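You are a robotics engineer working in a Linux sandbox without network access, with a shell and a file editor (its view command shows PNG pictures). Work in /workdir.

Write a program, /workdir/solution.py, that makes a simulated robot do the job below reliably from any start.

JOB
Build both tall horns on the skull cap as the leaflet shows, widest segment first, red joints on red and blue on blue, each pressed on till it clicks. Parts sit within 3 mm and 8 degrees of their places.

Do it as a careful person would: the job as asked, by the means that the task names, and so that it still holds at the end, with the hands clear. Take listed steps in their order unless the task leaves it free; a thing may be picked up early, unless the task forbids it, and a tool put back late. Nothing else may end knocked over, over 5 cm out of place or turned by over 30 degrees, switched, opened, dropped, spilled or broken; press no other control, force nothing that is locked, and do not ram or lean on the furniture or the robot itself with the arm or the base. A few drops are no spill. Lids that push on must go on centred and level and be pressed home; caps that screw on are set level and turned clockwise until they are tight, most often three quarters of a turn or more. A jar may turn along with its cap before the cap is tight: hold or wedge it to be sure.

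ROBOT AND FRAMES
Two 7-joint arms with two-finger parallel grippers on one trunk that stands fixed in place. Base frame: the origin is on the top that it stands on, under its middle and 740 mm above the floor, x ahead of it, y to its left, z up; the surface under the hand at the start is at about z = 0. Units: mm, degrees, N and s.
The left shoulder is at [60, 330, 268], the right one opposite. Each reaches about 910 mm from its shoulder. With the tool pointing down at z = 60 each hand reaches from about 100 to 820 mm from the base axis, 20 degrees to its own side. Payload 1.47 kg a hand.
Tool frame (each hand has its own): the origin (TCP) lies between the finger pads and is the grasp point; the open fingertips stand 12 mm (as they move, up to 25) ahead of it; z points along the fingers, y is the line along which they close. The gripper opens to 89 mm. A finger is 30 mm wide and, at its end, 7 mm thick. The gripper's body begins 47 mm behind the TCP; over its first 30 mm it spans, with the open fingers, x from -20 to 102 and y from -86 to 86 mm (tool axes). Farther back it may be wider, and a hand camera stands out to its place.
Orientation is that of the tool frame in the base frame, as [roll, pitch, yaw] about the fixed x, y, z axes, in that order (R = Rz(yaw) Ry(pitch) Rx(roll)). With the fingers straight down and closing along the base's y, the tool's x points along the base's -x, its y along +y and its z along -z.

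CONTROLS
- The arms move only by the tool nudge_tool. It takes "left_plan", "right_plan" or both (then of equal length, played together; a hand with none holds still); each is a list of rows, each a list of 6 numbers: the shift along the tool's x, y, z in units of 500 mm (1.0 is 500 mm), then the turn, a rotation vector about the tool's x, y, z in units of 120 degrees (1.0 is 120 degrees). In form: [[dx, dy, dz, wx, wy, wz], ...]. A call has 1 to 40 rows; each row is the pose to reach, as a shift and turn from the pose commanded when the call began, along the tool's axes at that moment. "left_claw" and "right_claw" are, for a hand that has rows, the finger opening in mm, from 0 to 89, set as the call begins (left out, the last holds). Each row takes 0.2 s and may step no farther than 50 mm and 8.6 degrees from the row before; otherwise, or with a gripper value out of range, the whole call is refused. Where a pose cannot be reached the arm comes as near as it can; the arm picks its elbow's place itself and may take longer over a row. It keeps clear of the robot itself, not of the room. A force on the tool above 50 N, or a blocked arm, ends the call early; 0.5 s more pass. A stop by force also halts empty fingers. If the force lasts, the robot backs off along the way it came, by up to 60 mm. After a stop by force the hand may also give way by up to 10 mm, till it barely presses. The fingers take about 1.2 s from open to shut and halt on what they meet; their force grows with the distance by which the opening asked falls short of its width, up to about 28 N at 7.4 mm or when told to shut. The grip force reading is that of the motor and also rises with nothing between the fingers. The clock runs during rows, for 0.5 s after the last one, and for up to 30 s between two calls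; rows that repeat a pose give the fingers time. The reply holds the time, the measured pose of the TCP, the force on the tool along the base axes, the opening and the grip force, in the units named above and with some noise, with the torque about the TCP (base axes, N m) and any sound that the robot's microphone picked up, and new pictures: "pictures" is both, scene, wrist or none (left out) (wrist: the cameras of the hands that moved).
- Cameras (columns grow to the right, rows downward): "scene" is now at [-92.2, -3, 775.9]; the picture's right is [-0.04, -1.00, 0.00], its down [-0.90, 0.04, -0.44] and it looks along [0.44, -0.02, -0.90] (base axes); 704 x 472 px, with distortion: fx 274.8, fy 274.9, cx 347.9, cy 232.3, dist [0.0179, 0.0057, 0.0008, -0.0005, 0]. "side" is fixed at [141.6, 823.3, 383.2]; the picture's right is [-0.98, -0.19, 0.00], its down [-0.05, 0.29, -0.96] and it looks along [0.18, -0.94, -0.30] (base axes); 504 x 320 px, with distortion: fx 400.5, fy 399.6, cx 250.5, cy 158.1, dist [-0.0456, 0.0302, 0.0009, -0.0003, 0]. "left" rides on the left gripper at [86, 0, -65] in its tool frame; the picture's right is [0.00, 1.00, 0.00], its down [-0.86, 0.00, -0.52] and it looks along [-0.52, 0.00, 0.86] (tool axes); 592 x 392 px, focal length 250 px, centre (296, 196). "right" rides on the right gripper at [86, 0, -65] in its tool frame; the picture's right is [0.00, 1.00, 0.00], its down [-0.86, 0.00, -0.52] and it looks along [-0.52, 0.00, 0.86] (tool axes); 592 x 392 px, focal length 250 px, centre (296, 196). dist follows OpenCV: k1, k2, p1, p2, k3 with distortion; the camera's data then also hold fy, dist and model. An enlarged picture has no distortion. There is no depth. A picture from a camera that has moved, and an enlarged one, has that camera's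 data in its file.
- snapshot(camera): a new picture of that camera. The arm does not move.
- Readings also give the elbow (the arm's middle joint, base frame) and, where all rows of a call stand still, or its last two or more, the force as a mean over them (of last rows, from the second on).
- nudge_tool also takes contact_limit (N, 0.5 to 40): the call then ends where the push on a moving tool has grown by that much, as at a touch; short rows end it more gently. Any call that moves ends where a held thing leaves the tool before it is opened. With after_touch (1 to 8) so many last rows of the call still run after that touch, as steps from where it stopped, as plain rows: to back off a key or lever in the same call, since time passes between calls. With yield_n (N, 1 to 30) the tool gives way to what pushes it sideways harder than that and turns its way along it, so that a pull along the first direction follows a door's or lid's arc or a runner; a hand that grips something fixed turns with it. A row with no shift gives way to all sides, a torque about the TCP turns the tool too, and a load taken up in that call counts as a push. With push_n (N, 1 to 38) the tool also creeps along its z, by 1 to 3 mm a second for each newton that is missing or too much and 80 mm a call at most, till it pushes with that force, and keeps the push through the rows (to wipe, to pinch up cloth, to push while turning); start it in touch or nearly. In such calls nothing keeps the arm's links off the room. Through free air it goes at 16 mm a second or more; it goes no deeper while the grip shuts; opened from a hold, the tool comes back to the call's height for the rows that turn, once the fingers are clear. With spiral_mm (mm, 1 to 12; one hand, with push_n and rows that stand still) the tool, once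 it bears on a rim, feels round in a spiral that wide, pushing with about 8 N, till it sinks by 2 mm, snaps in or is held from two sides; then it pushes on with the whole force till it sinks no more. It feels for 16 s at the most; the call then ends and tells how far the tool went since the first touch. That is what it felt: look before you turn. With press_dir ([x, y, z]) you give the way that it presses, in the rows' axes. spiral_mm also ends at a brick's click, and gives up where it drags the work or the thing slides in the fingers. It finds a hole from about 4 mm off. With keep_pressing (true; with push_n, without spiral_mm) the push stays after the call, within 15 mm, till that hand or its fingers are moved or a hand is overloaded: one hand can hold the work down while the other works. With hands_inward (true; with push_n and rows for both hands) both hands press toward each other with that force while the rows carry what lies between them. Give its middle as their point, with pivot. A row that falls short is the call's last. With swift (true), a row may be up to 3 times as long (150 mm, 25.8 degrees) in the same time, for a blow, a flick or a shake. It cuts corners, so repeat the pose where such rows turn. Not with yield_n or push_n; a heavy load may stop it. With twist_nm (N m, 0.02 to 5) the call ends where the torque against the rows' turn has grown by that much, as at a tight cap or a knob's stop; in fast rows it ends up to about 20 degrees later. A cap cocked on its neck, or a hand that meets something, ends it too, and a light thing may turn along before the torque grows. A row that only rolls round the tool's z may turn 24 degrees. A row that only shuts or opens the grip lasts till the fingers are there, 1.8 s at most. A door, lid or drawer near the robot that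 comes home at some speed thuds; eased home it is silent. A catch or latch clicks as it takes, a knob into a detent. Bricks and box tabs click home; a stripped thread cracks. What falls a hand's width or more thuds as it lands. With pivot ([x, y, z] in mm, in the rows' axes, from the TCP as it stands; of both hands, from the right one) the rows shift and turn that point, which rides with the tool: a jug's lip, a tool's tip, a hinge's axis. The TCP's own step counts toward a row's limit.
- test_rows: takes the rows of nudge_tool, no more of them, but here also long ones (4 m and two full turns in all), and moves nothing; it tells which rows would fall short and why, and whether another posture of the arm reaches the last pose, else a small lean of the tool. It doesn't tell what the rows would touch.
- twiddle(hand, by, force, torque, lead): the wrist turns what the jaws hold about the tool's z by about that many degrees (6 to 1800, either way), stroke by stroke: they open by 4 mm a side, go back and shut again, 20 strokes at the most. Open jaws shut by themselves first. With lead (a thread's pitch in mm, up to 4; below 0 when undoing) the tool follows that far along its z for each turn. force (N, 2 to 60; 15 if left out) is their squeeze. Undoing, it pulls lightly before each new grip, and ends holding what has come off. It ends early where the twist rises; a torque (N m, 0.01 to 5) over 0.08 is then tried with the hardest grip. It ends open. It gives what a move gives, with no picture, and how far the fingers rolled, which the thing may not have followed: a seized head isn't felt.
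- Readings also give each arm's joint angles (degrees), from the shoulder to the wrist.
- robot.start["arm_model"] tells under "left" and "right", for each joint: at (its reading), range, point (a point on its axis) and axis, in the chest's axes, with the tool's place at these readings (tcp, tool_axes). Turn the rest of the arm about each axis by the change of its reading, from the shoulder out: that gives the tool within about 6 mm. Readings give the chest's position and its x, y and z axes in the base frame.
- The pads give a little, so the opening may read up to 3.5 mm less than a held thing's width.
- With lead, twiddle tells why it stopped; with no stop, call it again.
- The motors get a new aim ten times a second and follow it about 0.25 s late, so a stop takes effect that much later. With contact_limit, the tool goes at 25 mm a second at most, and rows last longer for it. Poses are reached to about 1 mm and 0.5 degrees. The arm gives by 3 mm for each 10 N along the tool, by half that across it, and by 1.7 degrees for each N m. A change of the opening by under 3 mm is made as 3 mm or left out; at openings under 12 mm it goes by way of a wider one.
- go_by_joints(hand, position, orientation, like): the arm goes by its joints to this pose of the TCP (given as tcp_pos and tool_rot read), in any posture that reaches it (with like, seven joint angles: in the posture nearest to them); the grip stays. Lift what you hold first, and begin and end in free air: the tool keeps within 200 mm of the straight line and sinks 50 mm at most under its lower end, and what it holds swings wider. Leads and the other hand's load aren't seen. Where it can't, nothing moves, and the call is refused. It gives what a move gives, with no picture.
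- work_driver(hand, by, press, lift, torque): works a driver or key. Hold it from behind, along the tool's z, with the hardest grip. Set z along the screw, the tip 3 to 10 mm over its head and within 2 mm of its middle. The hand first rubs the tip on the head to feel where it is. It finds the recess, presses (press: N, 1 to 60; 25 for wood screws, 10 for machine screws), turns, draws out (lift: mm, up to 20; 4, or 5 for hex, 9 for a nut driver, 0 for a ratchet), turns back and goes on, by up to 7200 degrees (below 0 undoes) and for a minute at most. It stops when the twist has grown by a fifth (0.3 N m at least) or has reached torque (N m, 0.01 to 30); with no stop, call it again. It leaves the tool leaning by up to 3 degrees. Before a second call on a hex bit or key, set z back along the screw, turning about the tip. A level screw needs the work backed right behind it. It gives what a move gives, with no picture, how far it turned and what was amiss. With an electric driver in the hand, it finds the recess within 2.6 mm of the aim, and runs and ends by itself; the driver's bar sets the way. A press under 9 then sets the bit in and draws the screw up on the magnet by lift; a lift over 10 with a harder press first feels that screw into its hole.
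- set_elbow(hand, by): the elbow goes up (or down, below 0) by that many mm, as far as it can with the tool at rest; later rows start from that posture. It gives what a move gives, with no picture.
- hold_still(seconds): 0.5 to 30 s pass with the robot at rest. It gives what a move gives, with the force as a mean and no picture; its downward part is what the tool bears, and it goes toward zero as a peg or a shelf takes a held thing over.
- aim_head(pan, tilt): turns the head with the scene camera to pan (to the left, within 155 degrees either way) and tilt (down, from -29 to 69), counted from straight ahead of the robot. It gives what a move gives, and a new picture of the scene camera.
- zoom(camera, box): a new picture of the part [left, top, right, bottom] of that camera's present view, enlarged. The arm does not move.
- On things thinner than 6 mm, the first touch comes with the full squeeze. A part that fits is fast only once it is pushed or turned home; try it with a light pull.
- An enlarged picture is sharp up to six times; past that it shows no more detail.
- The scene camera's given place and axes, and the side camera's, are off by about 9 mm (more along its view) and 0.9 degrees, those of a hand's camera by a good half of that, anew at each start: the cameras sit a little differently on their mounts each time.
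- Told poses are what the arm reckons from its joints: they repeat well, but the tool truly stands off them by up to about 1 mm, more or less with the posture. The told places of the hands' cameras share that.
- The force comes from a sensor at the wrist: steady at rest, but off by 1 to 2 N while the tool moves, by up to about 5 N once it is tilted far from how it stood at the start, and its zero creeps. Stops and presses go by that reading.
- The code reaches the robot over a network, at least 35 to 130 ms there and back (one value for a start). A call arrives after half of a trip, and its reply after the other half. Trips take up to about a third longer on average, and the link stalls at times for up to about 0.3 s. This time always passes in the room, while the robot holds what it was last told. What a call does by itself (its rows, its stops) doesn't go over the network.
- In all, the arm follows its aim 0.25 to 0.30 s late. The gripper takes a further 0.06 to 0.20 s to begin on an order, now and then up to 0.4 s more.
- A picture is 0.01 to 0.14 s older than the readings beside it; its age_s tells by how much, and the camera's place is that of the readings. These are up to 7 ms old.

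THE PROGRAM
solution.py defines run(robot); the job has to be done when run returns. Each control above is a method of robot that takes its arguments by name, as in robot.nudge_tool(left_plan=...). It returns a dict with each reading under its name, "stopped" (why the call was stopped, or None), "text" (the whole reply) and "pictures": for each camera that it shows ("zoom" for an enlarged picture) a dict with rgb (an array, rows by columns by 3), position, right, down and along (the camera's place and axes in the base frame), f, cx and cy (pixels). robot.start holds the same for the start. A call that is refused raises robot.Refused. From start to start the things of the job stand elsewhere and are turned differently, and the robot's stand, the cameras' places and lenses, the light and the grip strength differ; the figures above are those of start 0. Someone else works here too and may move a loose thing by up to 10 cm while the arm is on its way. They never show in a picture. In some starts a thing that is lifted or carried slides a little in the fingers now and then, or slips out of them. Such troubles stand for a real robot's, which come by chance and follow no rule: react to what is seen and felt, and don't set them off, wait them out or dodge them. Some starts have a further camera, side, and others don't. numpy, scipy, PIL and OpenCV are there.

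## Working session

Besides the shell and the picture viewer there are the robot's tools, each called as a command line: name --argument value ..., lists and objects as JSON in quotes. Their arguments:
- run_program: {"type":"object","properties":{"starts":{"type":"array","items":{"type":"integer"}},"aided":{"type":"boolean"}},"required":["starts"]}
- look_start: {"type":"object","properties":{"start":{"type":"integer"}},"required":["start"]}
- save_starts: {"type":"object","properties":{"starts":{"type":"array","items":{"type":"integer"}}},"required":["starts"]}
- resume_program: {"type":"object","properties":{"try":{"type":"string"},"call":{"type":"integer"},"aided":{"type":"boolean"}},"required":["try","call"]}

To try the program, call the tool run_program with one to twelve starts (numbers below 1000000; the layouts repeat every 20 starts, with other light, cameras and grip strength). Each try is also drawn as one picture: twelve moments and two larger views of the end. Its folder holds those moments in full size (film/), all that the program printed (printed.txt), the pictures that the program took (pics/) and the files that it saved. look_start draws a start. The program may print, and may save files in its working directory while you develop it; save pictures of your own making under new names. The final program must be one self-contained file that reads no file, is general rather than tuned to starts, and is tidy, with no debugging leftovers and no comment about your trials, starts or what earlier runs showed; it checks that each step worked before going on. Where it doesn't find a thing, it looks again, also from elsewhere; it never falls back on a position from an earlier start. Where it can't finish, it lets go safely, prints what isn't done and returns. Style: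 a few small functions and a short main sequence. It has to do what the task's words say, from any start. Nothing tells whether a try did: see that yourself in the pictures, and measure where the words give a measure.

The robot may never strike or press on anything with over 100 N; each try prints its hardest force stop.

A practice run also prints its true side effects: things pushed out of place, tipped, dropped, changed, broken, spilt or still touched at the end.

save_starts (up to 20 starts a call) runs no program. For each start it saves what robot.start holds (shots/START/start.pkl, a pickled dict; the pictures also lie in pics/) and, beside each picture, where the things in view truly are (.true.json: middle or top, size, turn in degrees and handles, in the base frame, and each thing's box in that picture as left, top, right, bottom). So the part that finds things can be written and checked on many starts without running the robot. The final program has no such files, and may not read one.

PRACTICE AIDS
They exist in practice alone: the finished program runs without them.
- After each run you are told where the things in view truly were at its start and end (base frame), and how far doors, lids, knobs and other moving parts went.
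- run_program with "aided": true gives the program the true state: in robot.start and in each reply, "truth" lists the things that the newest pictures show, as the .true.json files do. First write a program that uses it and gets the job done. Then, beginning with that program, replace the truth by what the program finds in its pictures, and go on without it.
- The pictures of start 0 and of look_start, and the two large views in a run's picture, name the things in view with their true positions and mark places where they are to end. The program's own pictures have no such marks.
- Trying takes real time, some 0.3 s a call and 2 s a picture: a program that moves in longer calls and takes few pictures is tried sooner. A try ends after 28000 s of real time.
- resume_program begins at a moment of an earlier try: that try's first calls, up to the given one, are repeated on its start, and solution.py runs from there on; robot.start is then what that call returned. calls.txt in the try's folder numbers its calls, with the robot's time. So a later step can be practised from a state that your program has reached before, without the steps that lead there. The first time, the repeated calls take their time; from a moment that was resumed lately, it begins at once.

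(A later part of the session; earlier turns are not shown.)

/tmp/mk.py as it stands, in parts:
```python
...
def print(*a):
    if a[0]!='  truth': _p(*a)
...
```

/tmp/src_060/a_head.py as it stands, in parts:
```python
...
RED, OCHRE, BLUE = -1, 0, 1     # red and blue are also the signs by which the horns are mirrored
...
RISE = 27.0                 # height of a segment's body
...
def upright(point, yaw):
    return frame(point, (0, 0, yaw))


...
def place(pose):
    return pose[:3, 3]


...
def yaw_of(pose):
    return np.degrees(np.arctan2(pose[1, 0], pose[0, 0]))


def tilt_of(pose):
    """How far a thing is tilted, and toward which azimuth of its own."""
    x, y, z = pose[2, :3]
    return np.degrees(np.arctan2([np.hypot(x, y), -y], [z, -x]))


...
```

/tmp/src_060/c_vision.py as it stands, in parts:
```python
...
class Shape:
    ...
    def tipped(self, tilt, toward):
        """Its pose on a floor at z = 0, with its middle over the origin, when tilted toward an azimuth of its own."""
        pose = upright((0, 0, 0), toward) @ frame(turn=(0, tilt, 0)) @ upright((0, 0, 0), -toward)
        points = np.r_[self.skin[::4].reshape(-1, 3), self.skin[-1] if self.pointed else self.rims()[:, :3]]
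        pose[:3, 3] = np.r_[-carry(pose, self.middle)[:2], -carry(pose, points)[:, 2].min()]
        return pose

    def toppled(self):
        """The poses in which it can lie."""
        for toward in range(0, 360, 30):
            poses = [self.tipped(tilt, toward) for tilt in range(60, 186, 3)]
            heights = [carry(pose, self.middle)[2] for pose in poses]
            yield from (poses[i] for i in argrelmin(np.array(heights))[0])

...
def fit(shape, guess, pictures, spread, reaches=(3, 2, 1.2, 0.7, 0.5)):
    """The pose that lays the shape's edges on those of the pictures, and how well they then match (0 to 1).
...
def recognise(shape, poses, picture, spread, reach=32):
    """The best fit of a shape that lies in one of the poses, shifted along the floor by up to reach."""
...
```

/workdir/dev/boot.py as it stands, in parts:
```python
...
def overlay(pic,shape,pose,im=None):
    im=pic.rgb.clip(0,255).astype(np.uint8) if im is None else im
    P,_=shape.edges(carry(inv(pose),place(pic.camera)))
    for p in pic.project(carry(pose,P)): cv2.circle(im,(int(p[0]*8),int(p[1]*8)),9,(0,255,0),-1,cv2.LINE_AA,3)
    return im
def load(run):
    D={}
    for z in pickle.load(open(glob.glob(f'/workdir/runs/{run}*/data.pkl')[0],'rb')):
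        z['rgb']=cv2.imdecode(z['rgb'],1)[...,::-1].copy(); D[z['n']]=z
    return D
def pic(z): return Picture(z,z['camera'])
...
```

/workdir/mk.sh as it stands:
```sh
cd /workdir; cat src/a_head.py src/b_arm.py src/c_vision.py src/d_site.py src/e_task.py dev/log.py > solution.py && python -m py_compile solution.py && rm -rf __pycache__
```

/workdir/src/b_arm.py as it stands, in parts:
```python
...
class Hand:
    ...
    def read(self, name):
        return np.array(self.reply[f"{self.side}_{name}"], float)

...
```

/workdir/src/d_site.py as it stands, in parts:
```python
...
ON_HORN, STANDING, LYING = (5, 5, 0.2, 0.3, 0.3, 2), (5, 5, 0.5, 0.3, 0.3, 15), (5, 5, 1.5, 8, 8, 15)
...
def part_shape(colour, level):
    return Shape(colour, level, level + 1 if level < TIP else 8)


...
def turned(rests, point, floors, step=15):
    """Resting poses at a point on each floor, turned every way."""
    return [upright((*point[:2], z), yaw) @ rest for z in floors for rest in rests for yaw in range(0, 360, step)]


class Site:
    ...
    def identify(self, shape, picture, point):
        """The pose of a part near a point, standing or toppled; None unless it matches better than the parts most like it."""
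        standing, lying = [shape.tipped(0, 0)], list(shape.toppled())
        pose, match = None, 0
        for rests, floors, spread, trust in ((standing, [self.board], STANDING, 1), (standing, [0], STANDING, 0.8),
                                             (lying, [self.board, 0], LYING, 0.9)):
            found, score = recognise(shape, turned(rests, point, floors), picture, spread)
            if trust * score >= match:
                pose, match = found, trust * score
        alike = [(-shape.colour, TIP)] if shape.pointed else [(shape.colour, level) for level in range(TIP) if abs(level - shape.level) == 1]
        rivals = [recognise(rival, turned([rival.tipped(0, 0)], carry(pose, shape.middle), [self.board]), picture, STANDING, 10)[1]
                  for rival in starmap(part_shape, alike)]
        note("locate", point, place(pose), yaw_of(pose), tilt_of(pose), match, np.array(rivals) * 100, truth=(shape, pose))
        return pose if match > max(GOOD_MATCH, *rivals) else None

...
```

```bash
cd /workdir && for s in 305 306 307 308 309 310; do echo == $s; grep -E "SNAP" runs/070_start$s/notes.txt | sed 's/SNAP between//' | tr '\n' ' ' | cut -c1-900; echo; grep -E "locate" runs/070_start$s/notes.txt | tail -2 | cut -c1-170;  grep -E "sits" runs/070_start$s/notes.txt | awk '{print $NF}' | tr '\n' ' '; echo; done; cat runs/070_start305/printed.txt
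```

```text
== 305
[148]  [-2.7, 5.5, 29.4] [-3.0, 3.7, 29.5] [199]  [-1.4, 2.5, 25.9] [-2.1, 3.6, 28.6] [244]  [0.9, -0.7, 1.2] [-5.8, 6.2, 20.6] [290]  [-3.2, -5.3, 25.6] [-3.8, -3.7, 27.3] [338]  [-1.5, 6.4, 25.8] [-0.8, 4.7, 27.3] [385]  [-5.0, -6.2, 26.1] [-4.3, -2.5, 26.1] [432]  [-6.1, 5.9, 19.7] [-2.6, 4.9, 20.5] [483]  [-3.6, -2.9, 25.4] [-3.7, -3.6, 27.7] [531]  [-3.7, 3.4, 25.5] [-3.0, 1.8, 26.9] [577]  [-2.4, -4.0, 24.2] [-3.8, -2.6, 26.7] [619]  [-5.6, 6.9, 19.5] [-3.9, 5.9, 21.3] [715]  [-3.5, -2.8, 24.8] [-2.9, -3.4, 27.0] [777]  [17.0, 3.7, 35.6] [13.7, 5.5, 32.6] [849]  [14.1, -3.4, 25.9] [11.1, -4.4, 26.0] 

[728] locate [ 280.8  182.1   36.2] [ 279.2  184.9    9.2] 55.12 [  0.  -38.7] 0.62 [ 38.9] 
[792] locate [ 197.9 -181.7   36.2] [ 195.2 -180.8    9.4] -93.84 [  0.1  64.3] 0.62 [ 43.] 
0.47 0.43 0.56 0.44 0.46 0.49 0.44 0.48 0.51 0.42 0.36 0.43 0.52 0.50 
== 306
[146]  [-0.3, -0.1, 0.9] [-6.5, 8.1, 20.9] [197]  [-2.5, 5.2, 23.7] [-2.6, 3.8, 24.7] [239]  [-0.4, -0.2, 1.0] [-7.7, 6.6, 20.5] [284]  [-3.4, -3.5, 26.0] [-0.8, -3.6, 26.5] [330]  [-2.7, 4.2, 28.7] [-0.9, 4.4, 28.2] [377]  [0.0, -0.2, 1.2] [-6.9, -8.1, 20.8] [432]  [-3.3, 3.9, 27.5] [-2.7, 3.2, 28.5] [480]  [-3.5, -5.4, 28.6] [-1.5, -3.7, 29.6] [528]  [-6.4, 6.4, 21.0] [-4.6, 5.3, 22.0] [582]  [-1.8, -2.7, 22.9] [-3.3, -3.9, 25.5] [624]  [-6.8, 6.1, 18.8] [-4.0, 4.4, 18.6] [672]  [-2.8, -4.0, 25.7] [-3.5, -4.1, 28.9] [727]  [0.1, 3.0, 11.7] [0.1, 3.3, 12.2] [797]  [7.3, -2.5, 15.5] [7.4, -3.5, 19.9] 

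[693] locate [ 281.1  181.5   36.2] [ 279.7  184.7    9. ] 55.76 [   0.   131.4] 0.61 [ 43.6] 
[743] locate [ 198.5 -181.6   36.2] [ 196.  -180.     9.3] -93.67 [   0.   145.7] 0.62 [ 42.4] 
0.44 0.47 0.47 0.49 0.45 0.64 0.46 0.53 0.42 0.61 0.39 0.58 0.41 0.42 
== 307
[216]  [-2.9, 3.9, 25.3] [-4.1, 3.4, 27.4] [261]  [-0.3, -0.8, 0.9] [-8.5, -6.9, 21.9] [311]  [-2.5, 3.4, 27.7] [-3.2, 2.5, 29.3] [354]  [-6.0, -5.7, 23.3] [-5.5, -4.3, 25.2] [405]  [-7.6, 15.4, 26.0] [-4.5, 8.5, 24.7] [453]  [-6.2, -6.5, 23.8] [-3.2, -3.6, 22.5] [505]  [-2.4, 3.1, 18.8] [-2.7, 3.7, 20.9] [554]  [-4.3, -4.8, 27.7] [-5.1, -2.2, 29.2] [605]  [-3.3, 4.7, 20.4] [-3.0, 2.6, 21.4] [655]  [-6.5, -5.6, 22.2] [-4.9, -6.0, 21.6] [699]  [-3.7, 4.2, 27.0] [-2.6, 2.3, 26.3] [746]  [-4.7, -4.4, 26.2] [-3.9, -3.4, 27.8] [795]  [-3.6, 2.5, 13.2] [-1.3, 2.0, 10.5] [895]  [11.7, -2.9, 25.9] [9.0, -4.9, 26.6] 

[812] locate [ 248.8 -280.2   36.5] [ 246.2 -280.3    9.3] -93.40 [   0.1 -138. ] 0.62 [ 43.] 
[847] locate [ 355.2 -366.4   36.5] [ 362.6 -364.8    9.7] -179.31 [  0.1  50.9] 0.57 [ 36.8] 
0.51 0.54 0.61 0.45 0.48 0.52 0.57 0.53 0.49 0.45 0.45 0.42 0.67 0.50 
== 308
[144]  [0.0, 0.0, 0.6] [-5.8, 7.6, 19.0] [189]  [-4.8, -6.3, 23.2] [-4.1, -5.7, 24.6] [233]  [0.4, 0.1, 0.1] [-5.5, 7.5, 18.8] [298]  [-3.1, -2.2, 27.5] [-3.6, -3.3, 30.9] [341]  [-0.3, -0.1, 1.1] [-8.1, 8.7, 25.3] [383]  [-4.7, -6.0, 21.2] [-3.6, -1.6, 21.9] [433]  [-3.7, 4.2, 22.3] [-2.4, 2.9, 22.8] [482]  [-0.1, -0.1, 1.5] [-8.3, -6.0, 19.3] [536]  [-1.8, -3.1, 16.9] [-2.6, -4.3, 19.4] [590]  [-3.6, -1.9, 25.3] [-3.9, -4.6, 27.4] [633]  [-3.7, 2.6, 23.2] [-3.7, 2.8, 25.1] [681]  [-3.4, -2.4, 25.3] [-4.4, -3.0, 28.3] [744]  [6.8, 1.1, 16.8] [6.3, 0.9, 15.3] [821]  [12.2, -3.3, 25.4] [8.7, -5.1, 25.2] 

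[698] locate [ 331.1  133.2   36.8] [ 329.2  135.8    9.8] 54.46 [  0.   83.4] 0.65 [ 39.4] 
[759] locate [ 248.6 -230.3   36.8] [ 246.8 -229.7    9.7] -93.82 [   0.  -169.6] 0.60 [ 39.4] 
0.57 0.58 0.58 0.45 0.52 0.48 0.53 0.51 0.54 0.51 0.47 0.47 0.59 0.51 
== 309
[151]  [-5.3, 6.9, 24.8] [-4.1, 6.0, 25.8] [193]  [-5.6, -4.5, 27.4] [-4.6, -3.5, 29.0] [234]  [-0.5, 0.5, 0.9] [-7.0, 7.3, 20.6] [298]  [-2.6, -3.5, 29.4] [-4.7, -3.4, 32.0] [390]  [-4.0, 4.3, 29.6] [-2.5, 4.5, 30.5] [441]  [-5.5, -7.1, 25.8] [-5.3, -3.6, 26.2] [482]  [-2.4, 3.3, 22.1] [-3.4, 4.7, 24.9] [523]  [-8.4, -8.3, 21.8] [-4.3, -6.9, 20.4] [576]  [-4.7, 4.9, 23.6] [-5.1, 3.1, 23.9] [619]  [-4.3, -1.7, 27.6] [-3.7, -2.4, 29.1] [666]  [-2.5, 2.2, 30.9] [-3.1, 2.8, 32.3] [714]  [-3.4, -4.1, 28.1] [-4.1, -3.3, 30.7] [779]  [12.5, 1.9, 24.3] [9.9, 3.6, 24.3] [836]  [-0.6, -1.3, 15.2] [1.7, -4.5, 11.7] 

[732] locate [ 280.7  181.9   35.7] [ 278.9  185.3    8.7] 54.89 [  0.2 -66.9] 0.67 [ 41.] 
[796] locate [ 197.9 -180.8   35.7] [ 195.9 -180.3    8.8] -94.03 [  0.1  71.5] 0.60 [ 36.2] 
0.56 0.46 0.61 0.41 0.48 0.55 0.52 0.39 0.61 0.56 0.49 0.47 0.45 0.64 
== 310
[145]  [-6.0, 8.7, 22.9] [-3.2, 5.8, 22.4] [195]  [-1.6, 2.7, 25.0] [-2.4, 4.3, 27.0] [238]  [-6.7, 6.9, 22.9] [-6.3, 5.7, 24.4] [283]  [-3.5, -5.6, 22.6] [-5.1, -3.8, 23.9] [332]  [-1.7, 6.6, 26.0] [-2.3, 6.1, 28.4] [373]  [-7.8, -8.6, 22.1] [-3.4, -3.6, 19.6] [427]  [-3.7, 3.5, 22.5] [-2.5, 4.5, 24.2] [473]  [-3.8, -7.5, 23.7] [-3.7, -5.0, 23.4] [524]  [-4.5, 3.5, 24.4] [-2.9, 2.7, 25.3] [566]  [0.0, -0.3, 1.0] [-6.2, -6.8, 18.8] [611]  [-2.7, 3.1, 25.1] [-1.2, 2.9, 26.7] [659]  [-3.8, -4.8, 27.0] [-2.9, -5.0, 29.7] [725]  [13.0, 2.3, 26.2] [11.3, 3.8, 27.7] [797]  [11.0, -3.1, 23.2] [9.8, -3.3, 23.3] 

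[677] locate [ 280.3  181.3   36.4] [ 278.5  184.9    9.5] 54.60 [  0.1 -50.3] 0.51 [ 41.1] 
[741] locate [ 197.5 -181.8   36.4] [ 195.7 -180.4    9.3] -93.31 [   0.  -178.8] 0.62 [ 39.1] 
0.53 0.45 0.60 0.45 0.50 0.52 0.50 0.57 0.46 0.54 0.38 0.51 0.50 0.50 
blue segment 6: no hand had room to take it; beginning anew
Every part that was built on has clicked and sits in its place.
Not done: nothing
calls 855 clock 1205.8
```

```bash
cd /workdir && cat dev/boot.py && sed -n '/^62[3-9] /p;/^63[0-9] /p;/^64[0-8] /p' runs/070_start305/log.txt | cut -c1-260
```

```text
import pickle,glob,json,time,sys
for f in ('src/a_head','src/b_arm','src/c_vision','src/d_site','src/e_task','dev/mont','dev/mock2'): exec(open('/workdir/'+f+'.py').read())
np.set_printoptions(suppress=True,precision=2,linewidth=190)
NOMINAL=frame((86, 0, -65), (0, -31.2, 0)) @ frame(turn=(0, 0, 90))
def note(*a,truth=None): print(*a)
def overlay(pic,shape,pose,im=None):
    im=pic.rgb.clip(0,255).astype(np.uint8) if im is None else im
    P,_=shape.edges(carry(inv(pose),place(pic.camera)))
    for p in pic.project(carry(pose,P)): cv2.circle(im,(int(p[0]*8),int(p[1]*8)),9,(0,255,0),-1,cv2.LINE_AA,3)
    return im
def load(run):
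    D={}
    for z in pickle.load(open(glob.glob(f'/workdir/runs/{run}*/data.pkl')[0],'rb')):
        z['rgb']=cv2.imdecode(z['rgb'],1)[...,::-1].copy(); D[z['n']]=z
    return D
def pic(z): return Picture(z,z['camera'])
def fake_site(start,cap,built,tiles=None):
    s=Site.__new__(Site); s.robot=Mock(start); s.room=Room()
    r,l=s.hands=[Hand(s.robot,k,s.room) for k in ('right','left')]; r.other,l.other=l,r
    s.cap=cap; s.board=cap[2,3]-46; s.built=built; s.centre=cap; s.tried=Counter(); s.vacated=None; s.taken_up=set()
    if tiles:
        s.correction=tiles[0]['camera']
        s.survey=lambda:[pic(t) for t in tiles]
    return s
623 zoom {'camera': 'left', 'box': [215, 123, 398, 245]}
624 go_by_joints {'hand': 'left', 'position': [315.4, 125.1, 339.8], 'like': [2.4, -34.5, 25.9, 126.1, 15.0, 85.1, 36.3], 'orientation': [179.1, -0.2, 13.3]} -> 850.4 [315.4, 125.0, 340.0] [179.1, 0.1, 13.4] F [0.7, 0.0, 0.2] M [-0.02, 0.1, 0.01] w 42.2 q [3, 
625 go_by_joints {'hand': 'left', 'position': [341.9, 184.1, 378.3], 'like': [1.6, -33.0, 17.2, 120.8, 10.0, 90.0, -5.8], 'orientation': [179.4, -1.1, -22.2]} -> 852.0 [342.1, 184.5, 378.1] [179.3, -1.0, -22.3] F [0.7, 0.3, 0.3] M [-0.04, 0.09, 0.01] w 42.2 q 
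626 go_by_joints {'hand': 'left', 'position': [357.5, 253.7, 410.8], 'like': [0.8, -31.5, 8.6, 115.4, 5.0, 95.0, -47.9], 'orientation': [-179.7, -0.9, -56.6]} -> 853.6 [357.7, 253.8, 410.8] [-179.7, -1.1, -56.7] F [0.8, 0.3, 0.5] M [-0.05, 0.11, 0.0] w 42.2 q 
627 go_by_joints {'hand': 'left', 'position': [358.8, 330.0, 437.0], 'like': [0.0, -30.0, 0.0, 110.0, 0.0, 100.0, -90.0], 'orientation': [180.0, 0.0, -90.0]} -> 855.3 [359.0, 330.2, 436.7] [-180.0, 0.0, -90.2] F [0.8, 0.2, 0.7] M [-0.03, 0.11, 0.0] w 42.2 q [-
628 zoom {'camera': 'scene', 'box': [112, 151, 370, 312]}
629 zoom {'camera': 'scene', 'box': [323, 150, 582, 312]}
630 nudge_tool {'right_plan': [0.0, 0.0, 0.0, 0.0, 0.0, 0.0, 5], 'right_claw': 89.0} -> 857.8 [358.8, -330.4, 437.2] [179.9, 0.1, 90.1] F [-0.2, -0.1, 0.1] M [0.03, -0.01, -0.03] w 89.0 q [-1, -30, 1, 110, 0, 100, -90] []
631 go_by_joints {'hand': 'right', 'position': [348.0, -293.3, 386.6], 'like': [0.3, -33.0, 4.6, 120.2, 2.3, 94.9, -50.4], 'orientation': [-178.5, 1.5, 54.7]} -> 859.4 [347.4, -293.4, 386.8] [-178.6, 1.3, 54.8] F [-0.2, 0.0, 0.4] M [0.02, -0.02, -0.03] w 89.0 
632 go_by_joints {'hand': 'right', 'position': [329.3, -264.2, 333.1], 'like': [1.6, -36.1, 8.6, 130.4, 4.5, 89.7, -10.3], 'orientation': [-179.8, 4.3, 18.5]} -> 861.0 [328.9, -263.9, 333.1] [-180.0, 4.5, 18.4] F [-0.2, -0.1, 0.2] M [0.03, -0.01, -0.02] w 89.0
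633 go_by_joints {'hand': 'right', 'position': [304.4, -245.4, 277.6], 'like': [2.8, -39.1, 12.6, 140.6, 6.6, 84.6, 29.8], 'orientation': [175.4, 5.0, -18.8]} -> 862.6 [304.3, -245.4, 277.4] [175.4, 5.0, -18.9] F [-0.3, -0.1, 0.1] M [0.03, -0.02, -0.02] w 89.0
634 go_by_joints {'hand': 'right', 'position': [275.3, -238.8, 221.3], 'like': [4.0, -42.2, 16.6, 150.8, 8.7, 79.4, 69.8], 'orientation': [170.7, 0.4, -56.5]} -> 864.2 [275.6, -238.9, 220.9] [170.8, 0.5, -56.4] F [-0.1, -0.2, 0.3] M [0.05, 0.0, -0.03] w 89.0 q
635 go_by_joints {'hand': 'right', 'position': [243.9, -245.8, 165.9], 'like': [5.2, -45.2, 20.6, 161.0, 10.9, 74.3, 109.9], 'orientation': [171.2, -8.3, -94.7]} -> 865.9 [243.3, -245.6, 165.0] [171.2, -8.5, -94.8] F [-0.1, -0.2, 0.4] M [0.05, 0.0, -0.03] w 89
636 go_by_joints {'hand': 'right', 'position': [212.1, -266.6, 113.5], 'like': [6.5, -48.3, 24.7, 171.2, 13.0, 69.1, 150.0], 'orientation': [-180.0, -15.0, -135.0]} -> 867.4 [212.3, -266.4, 113.2] [179.9, -15.1, -134.8] F [-0.1, -0.1, 0.5] M [0.04, -0.01, -0.0
637 nudge_tool {'right_plan': [0.3, -0.0, -0.2, 0.0, -0.1, 0.2, 4]} -> 868.9 [212.4, -266.4, 113.3] [-179.8, -14.8, -135.3] F [-0.1, -0.1, 0.2] M [0.03, 0.0, -0.02] w 89.0 q [5, -49, 26, 171, 14, 69, 149] []
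638 zoom {'camera': 'right', 'box': [193, 120, 401, 259]}
639 nudge_tool {'right_plan': [0.0, 0.0, 0.0, 0.0, 0.0, 0.0, 5], 'right_claw': 0.0} -> 878.2 [211.9, -266.3, 113.3] [-180.0, -14.9, -135.3] F [-0.3, -0.2, 0.3] M [0.04, -0.02, -0.02] w 0.0 q [5, -49, 26, 171, 14, 69, 149] []
640 go_by_joints {'hand': 'right', 'position': [216.3, -273.9, 114.7], 'like': [3.0, -45.7, 21.0, 170.1, 12.5, 69.4, 113.6], 'orientation': [168.5, -10.1, -102.5]} -> 879.8 [216.0, -273.8, 114.3] [168.5, -10.1, -102.3] F [-0.2, 0.0, -0.1] M [0.01, -0.01, -0.01
641 go_by_joints {'hand': 'right', 'position': [220.7, -283.8, 115.4], 'like': [0.8, -42.7, 16.0, 169.0, 10.8, 69.5, 77.7], 'orientation': [163.7, 1.3, -72.1]} -> 881.3 [220.7, -283.7, 115.3] [163.6, 1.3, -72.1] F [-0.3, -0.1, 0.2] M [0.03, -0.02, -0.03] w 0.0
642 go_by_joints {'hand': 'right', 'position': [224.6, -296.0, 115.2], 'like': [-1.5, -39.6, 11.0, 167.9, 9.0, 69.5, 41.8], 'orientation': [167.9, 13.4, -41.9]} -> 882.8 [224.4, -295.8, 114.8] [168.0, 13.3, -41.9] F [-0.3, 0.0, 0.2] M [0.02, -0.02, -0.03] w 0.
643 go_by_joints {'hand': 'right', 'position': [227.3, -310.4, 113.9], 'like': [-3.8, -36.6, 5.9, 166.8, 7.3, 69.5, 6.0], 'orientation': [180.0, 20.0, -9.4]} -> 884.3 [227.2, -310.1, 114.2] [-179.8, 19.9, -9.3] F [-0.3, -0.1, 0.0] M [0.02, -0.02, -0.03] w 0.0 
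644 nudge_tool {'right_plan': [0.2, 0.3, 0.2, -0.2, -0.1, 0.1, 4]} -> 885.8 [227.2, -310.7, 114.0] [-179.9, 19.9, -9.4] F [-0.2, 0.0, 0.0] M [0.01, -0.01, -0.03] w 0.0 q [-4, -37, 5, 167, 7, 70, 6] []
645 nudge_tool {'right_plan': [0.0, -0.3, 25.1, -0.1, -0.1, -0.0, 3]} -> 887.0 [218.5, -308.8, 89.9] [179.5, 20.3, -9.6] F [-0.1, -0.2, 0.2] M [0.04, -0.01, -0.03] w 0.0 q [-3, -34, 6, 170, 8, 64, 7] []
646 nudge_tool {'contact_limit': 4, 'right_plan': [0.5, -0.3, 54.4, 0.4, 0.3, -0.2, 29]} -> 893.4 [200.5, -305.5, 38.8] [-179.9, 20.0, -9.4] F [-0.2, -0.1, 0.1] M [0.02, -0.02, -0.03] w 0.0 q [-1, -27, 7, 177, 10, 50, 6] []
647 nudge_tool {'contact_limit': 5, 'right_plan': [-0.1, -59.5, 0.2, -0.1, -0.0, -0.0, 31]} -> 900.2 [210.1, -247.3, 38.6] [-179.9, 20.0, -9.4] F [-0.1, -0.2, 0.1] M [0.04, -0.01, -0.03] w 0.0 q [8, -22, 13, 173, 19, 48, 14] []
648 nudge_tool {'right_plan': [-0.0, 0.0, -80.0, -0.0, 0.0, 0.0, 5]} -> 901.9 [236.5, -252.5, 114.4] [-179.9, 19.9, -9.4] F [-0.3, -0.1, 0.0] M [0.02, -0.01, -0.03] w 0.0 q [5, -32, 10, 164, 14, 67, 15] []
```

```bash
cd /workdir && cat > /tmp/t1.py <<'E'
exec(open('/workdir/dev/boot.py').read())
D=load('070_start305'); p=pic(D[638]); shape=part_shape(BLUE,5); point=np.array([197.5,-281.2,36.2]); board=9.2
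standing, lying = [shape.tipped(0, 0)], list(shape.toppled())
ims=[D[638]['rgb']]
for rests,floors,spread in ((standing,[board],STANDING),(standing,[0],STANDING),(lying,[board,0],LYING)):
    f,s=recognise(shape,turned(rests,point,floors),p,spread); print(place(f),yaw_of(f),tilt_of(f),s); ims.append(overlay(p,shape,f))
f,s=fit(shape,upright((191.5,-274,9),-107),[p],STANDING); print(place(f),yaw_of(f),s)
print(ims[0].shape)
cv2.imwrite('/tmp/a.png',np.vstack([np.hstack(ims[:2]),np.hstack(ims[2:])])[...,::-1])
E
python3 /tmp/t1.py
```

```text
[ 192.94 -270.24    8.84] -108.34545757995657 [   0.22 -170.96] 0.34298604639060765
[ 193.42 -269.09    0.15] -100.3301380095389 [  0.   128.82] 0.3013871896436789
[ 190.15 -278.55   43.52] 61.62472711719255 [169.9  -28.43] 0.3953347584601957
[ 193.64 -273.04    8.99] -114.00096800534666 0.1424008854407815
(392, 592, 3)
```

View /tmp/a.png

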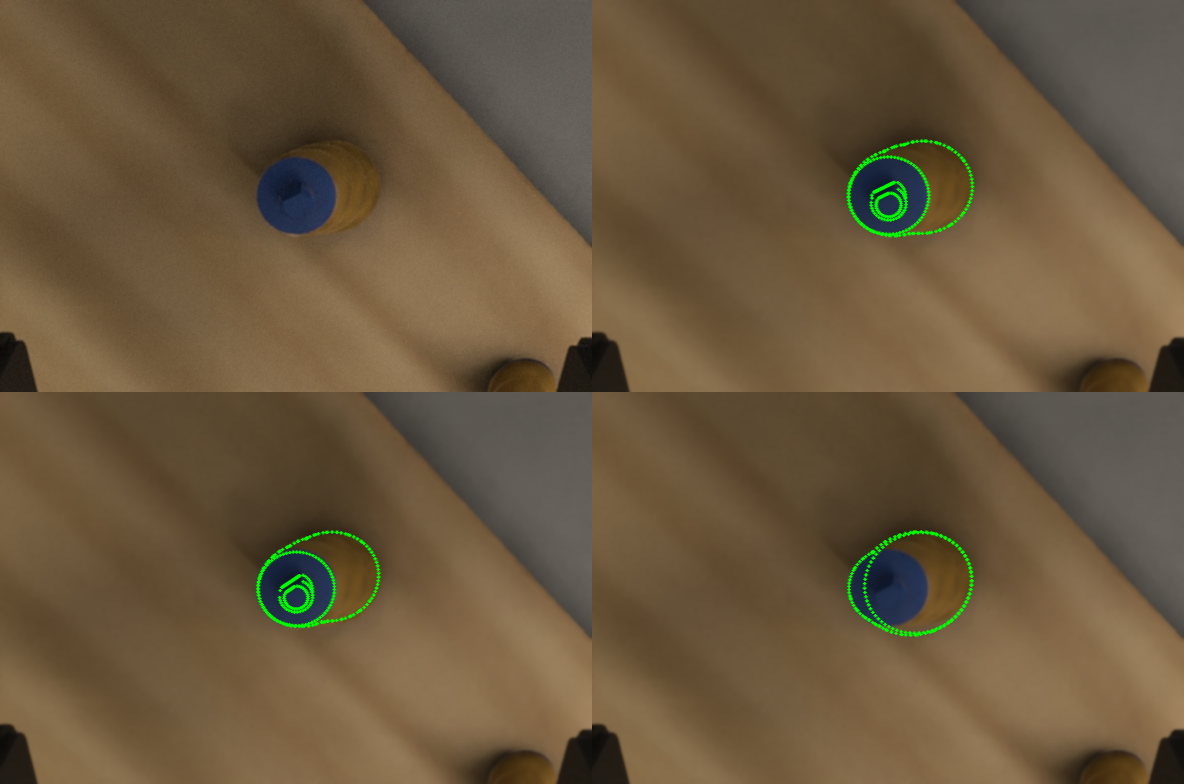

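```bash
cd /workdir && ls -d runs/*/ | while read d; do [ -f $d/data.pkl ] && [ -f $d/notes.txt ] && echo "$d $(grep -c locate $d/notes.txt) $(grep locate $d/notes.txt | sed 's/.*\] [-0-9.]* \[ *\([0-9.]*\).*/\1/' | awk '$1>30' | wc -l)"; done
```

```text
runs/025_start0/ 7 7
runs/026_start0/ 10 10
runs/027_start0/ 10 10
runs/033_start0/ 16 16
runs/034_start0/ 2 2
runs/035_start0/ 0 0
runs/036_start0/ 0 0
runs/037_start0/ 0 0
runs/038_start0/ 0 0
runs/039_start0/ 2 2
runs/040_start1/ 16 16
runs/040_start2/ 0 0
runs/040_start3/ 14 14
runs/040_start4/ 50 50
runs/040_start5/ 15 15
runs/040_start6/ 0 0
runs/040_start7/ 19 19
runs/040_start8/ 16 16
runs/041_start8/ 0 0
runs/042_start8/ 0 0
runs/043_start8/ 0 0
runs/044_start8/ 0 0
runs/045_start8/ 0 0
runs/046_start8/ 0 0
runs/047_start3/ 9 9
runs/048_start3/ 0 0
runs/049_start2/ 0 0
runs/049_start6/ 15 6
runs/050_start4/ 3 1
runs/051_start4/ 5 5
runs/052_start7/ 3 3
runs/053_start3/ 27 4
runs/054_start107/ 16 4
runs/054_start108/ 14 2
runs/054_start109/ 17 2
runs/054_start110/ 14 3
runs/054_start111/ 17 1
runs/054_start112/ 28 7
runs/054_start113/ 14 3
runs/054_start2/ 14 2
runs/055_start112/ 3 3
runs/056_start4/ 2 1
runs/057_start4/ 2 2
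runs/058_start4/ 5 5
runs/059_start4/ 0 0
runs/060_start200/ 14 1
runs/060_start201/ 16 5
runs/060_start203/ 14 3
runs/060_start204/ 27 14
runs/060_start214/ 16 3
runs/060_start215/ 15 2
runs/060_start216/ 14 2
runs/060_start217/ 16 3
runs/060_start218/ 14 3
runs/060_start219/ 14 2
runs/061_start201/ 0 0
runs/062_start201/ 0 0
runs/063_start201/ 0 0
runs/064_start201/ 0 0
runs/065_start201/ 0 0
runs/068_start201/ 0 0
runs/069_start201/ 1 1
runs/070_start305/ 15 2
runs/070_start306/ 14 3
runs/070_start307/ 18 7
runs/070_start308/ 14 2
runs/070_start309/ 15 2
runs/070_start310/ 14 2
```

```bash
cd /workdir && cat > dev/idstat.py <<'E'
exec(open('/workdir/dev/boot.py').read())
import re
out=[]
for run in sys.argv[2:]:
    D=load(run); lv=None
    for l in open(glob.glob(f'/workdir/runs/{run}*/notes.txt')[0]):
        m=re.match(r'\[(\d+)\] PART (\d) (-?1)',l)
        if m: lv=(int(m[3]),int(m[2]))
        m=re.match(r'\[(\d+)\] locate \[([^\]]*)\] \[([^\]]*)\]',l)
        if not m or lv is None or int(m[1]) not in D: continue
        n=int(m[1]); point=np.array(m[2].split(),float); p=pic(D[n]); shape=part_shape(*lv); board=point[2]-RISE
        res=[]
        for rests,floors,spread in (([shape.tipped(0,0)],[board],STANDING),(list(shape.toppled()),[board,0],LYING)):
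            res.append(recognise(shape,turned(rests,point,floors),p,spread))
        out.append(dict(run=run,n=n,lv=lv,res=res,z=D[n]))
        print(run,n,lv,'%.2f %.2f'%(res[0][1],res[1][1]),tilt_of(res[1][0])[0].round(),flush=True)
pickle.dump(out,open(sys.argv[1],'wb'))
E
export OMP_NUM_THREADS=1 OPENBLAS_NUM_THREADS=1
(timeout 570 python3 dev/idstat.py /tmp/id1.pkl 060_start204 070_start305 054_start112 060_start201 053_start3 060_start217 > /tmp/id1.txt 2>&1 &
timeout 570 python3 dev/idstat.py /tmp/id2.pkl 070_start307 070_start309 070_start310 060_start214 060_start215 054_start109 055_start112 058_start4 057_start4 > /tmp/id2.txt 2>&1; wait); wc -l /tmp/id?.txt; cat /tmp/id?.txt | awk '{if ($6>0.75*$5) print}'
```

```text
 116 /tmp/id1.txt
 102 /tmp/id2.txt
 218 total
060_start204 237 (-1, 2) 0.45 0.40 170.0
060_start204 353 (1, 3) 0.51 0.39 171.0
060_start204 505 (1, 5) 0.42 0.39 171.0
060_start204 642 (-1, 6) 0.42 0.60 74.0
060_start204 824 (1, 6) 0.28 0.62 77.0
070_start305 216 (-1, 1) 0.51 0.45 174.0
070_start305 260 (1, 1) 0.49 0.38 173.0
070_start305 308 (-1, 2) 0.49 0.43 167.0
070_start305 405 (-1, 3) 0.47 0.36 99.0
070_start305 452 (1, 3) 0.49 0.38 174.0
070_start305 545 (1, 4) 0.46 0.40 139.0
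070_start305 638 (1, 5) 0.34 0.40 170.0
054_start112 223 (1, 1) 0.51 0.42 180.0
054_start112 477 (1, 4) 0.52 0.41 133.0
054_start112 560 (1, 5) 0.47 0.40 171.0
054_start112 662 (1, 6) 0.30 0.56 118.0
054_start112 669 (1, 6) 0.40 0.56 117.0
054_start112 675 (1, 6) 0.22 0.59 117.0
054_start112 716 (1, 6) 0.16 0.67 118.0
054_start112 744 (1, 6) 0.34 0.59 118.0
054_start112 769 (1, 6) 0.16 0.66 117.0
054_start112 797 (1, 6) 0.29 0.56 118.0
054_start112 810 (1, 6) 0.25 0.60 118.0
054_start112 836 (1, 6) 0.25 0.27 117.0
054_start112 842 (1, 6) 0.27 0.58 118.0
054_start112 870 (1, 6) 0.20 0.64 118.0
054_start112 895 (1, 6) 0.10 0.21 96.0
054_start112 903 (1, 6) 0.21 0.66 118.0
060_start201 425 (1, 4) 0.51 0.48 169.0
060_start201 502 (1, 5) 0.56 0.45 166.0
060_start201 662 (1, 6) 0.30 0.64 73.0
053_start3 7 (-1, 0) 0.26 0.29 106.0
053_start3 13 (-1, 0) 0.23 0.32 90.0
053_start3 35 (-1, 0) 0.25 0.36 94.0
053_start3 41 (-1, 0) 0.25 0.30 154.0
053_start3 44 (-1, 0) 0.22 0.55 99.0
053_start3 355 (-1, 2) 0.26 0.73 117.0
053_start3 563 (-1, 4) 0.15 0.61 68.0
053_start3 589 (-1, 4) 0.48 0.39 167.0
053_start3 621 (-1, 4) 0.54 0.42 139.0
053_start3 683 (-1, 4) 0.52 0.40 140.0
053_start3 699 (-1, 4) 0.54 0.43 141.0
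070_start307 164 (-1, 0) 0.26 0.29 97.0
070_start307 177 (-1, 0) 0.25 0.29 156.0
070_start307 571 (-1, 4) 0.51 0.43 129.0
070_start307 716 (1, 5) 0.50 0.43 171.0
070_start309 249 (1, 1) 0.43 0.39 174.0
070_start309 497 (1, 3) 0.48 0.44 168.0
070_start310 393 (-1, 3) 0.52 0.41 170.0
070_start310 630 (1, 5) 0.52 0.42 168.0
060_start214 305 (1, 2) 0.49 0.37 173.0
060_start214 427 (-1, 4) 0.43 0.41 133.0
060_start214 452 (-1, 4) 0.45 0.39 132.0
060_start214 488 (1, 4) 0.50 0.44 167.0
060_start215 383 (1, 3) 0.52 0.40 173.0
060_start215 540 (1, 5) 0.47 0.42 168.0
054_start109 231 (-1, 2) 0.31 0.30 147.0
054_start109 350 (-1, 3) 0.22 0.64 68.0
054_start109 415 (1, 3) 0.57 0.43 152.0
054_start109 455 (-1, 4) 0.53 0.45 132.0
055_start112 8 (1, 6) 0.46 0.68 74.0
055_start112 25 (1, 6) 0.38 0.64 75.0
058_start4 47 (-1, 6) 0.37 0.36 95.0
058_start4 61 (-1, 6) 0.40 0.36 104.0
```

```bash
cd /workdir && sed -i 's/(lying, \[self.board, 0\], LYING, 0.9)/(lying, [self.board, 0], LYING, 0.78)/' src/d_site.py && grep -n "LYING, 0.78" src/d_site.py && sh mk.sh && cp -r src /tmp/src_071
```

```text
303:                                             (lying, [self.board, 0], LYING, 0.78)):
```

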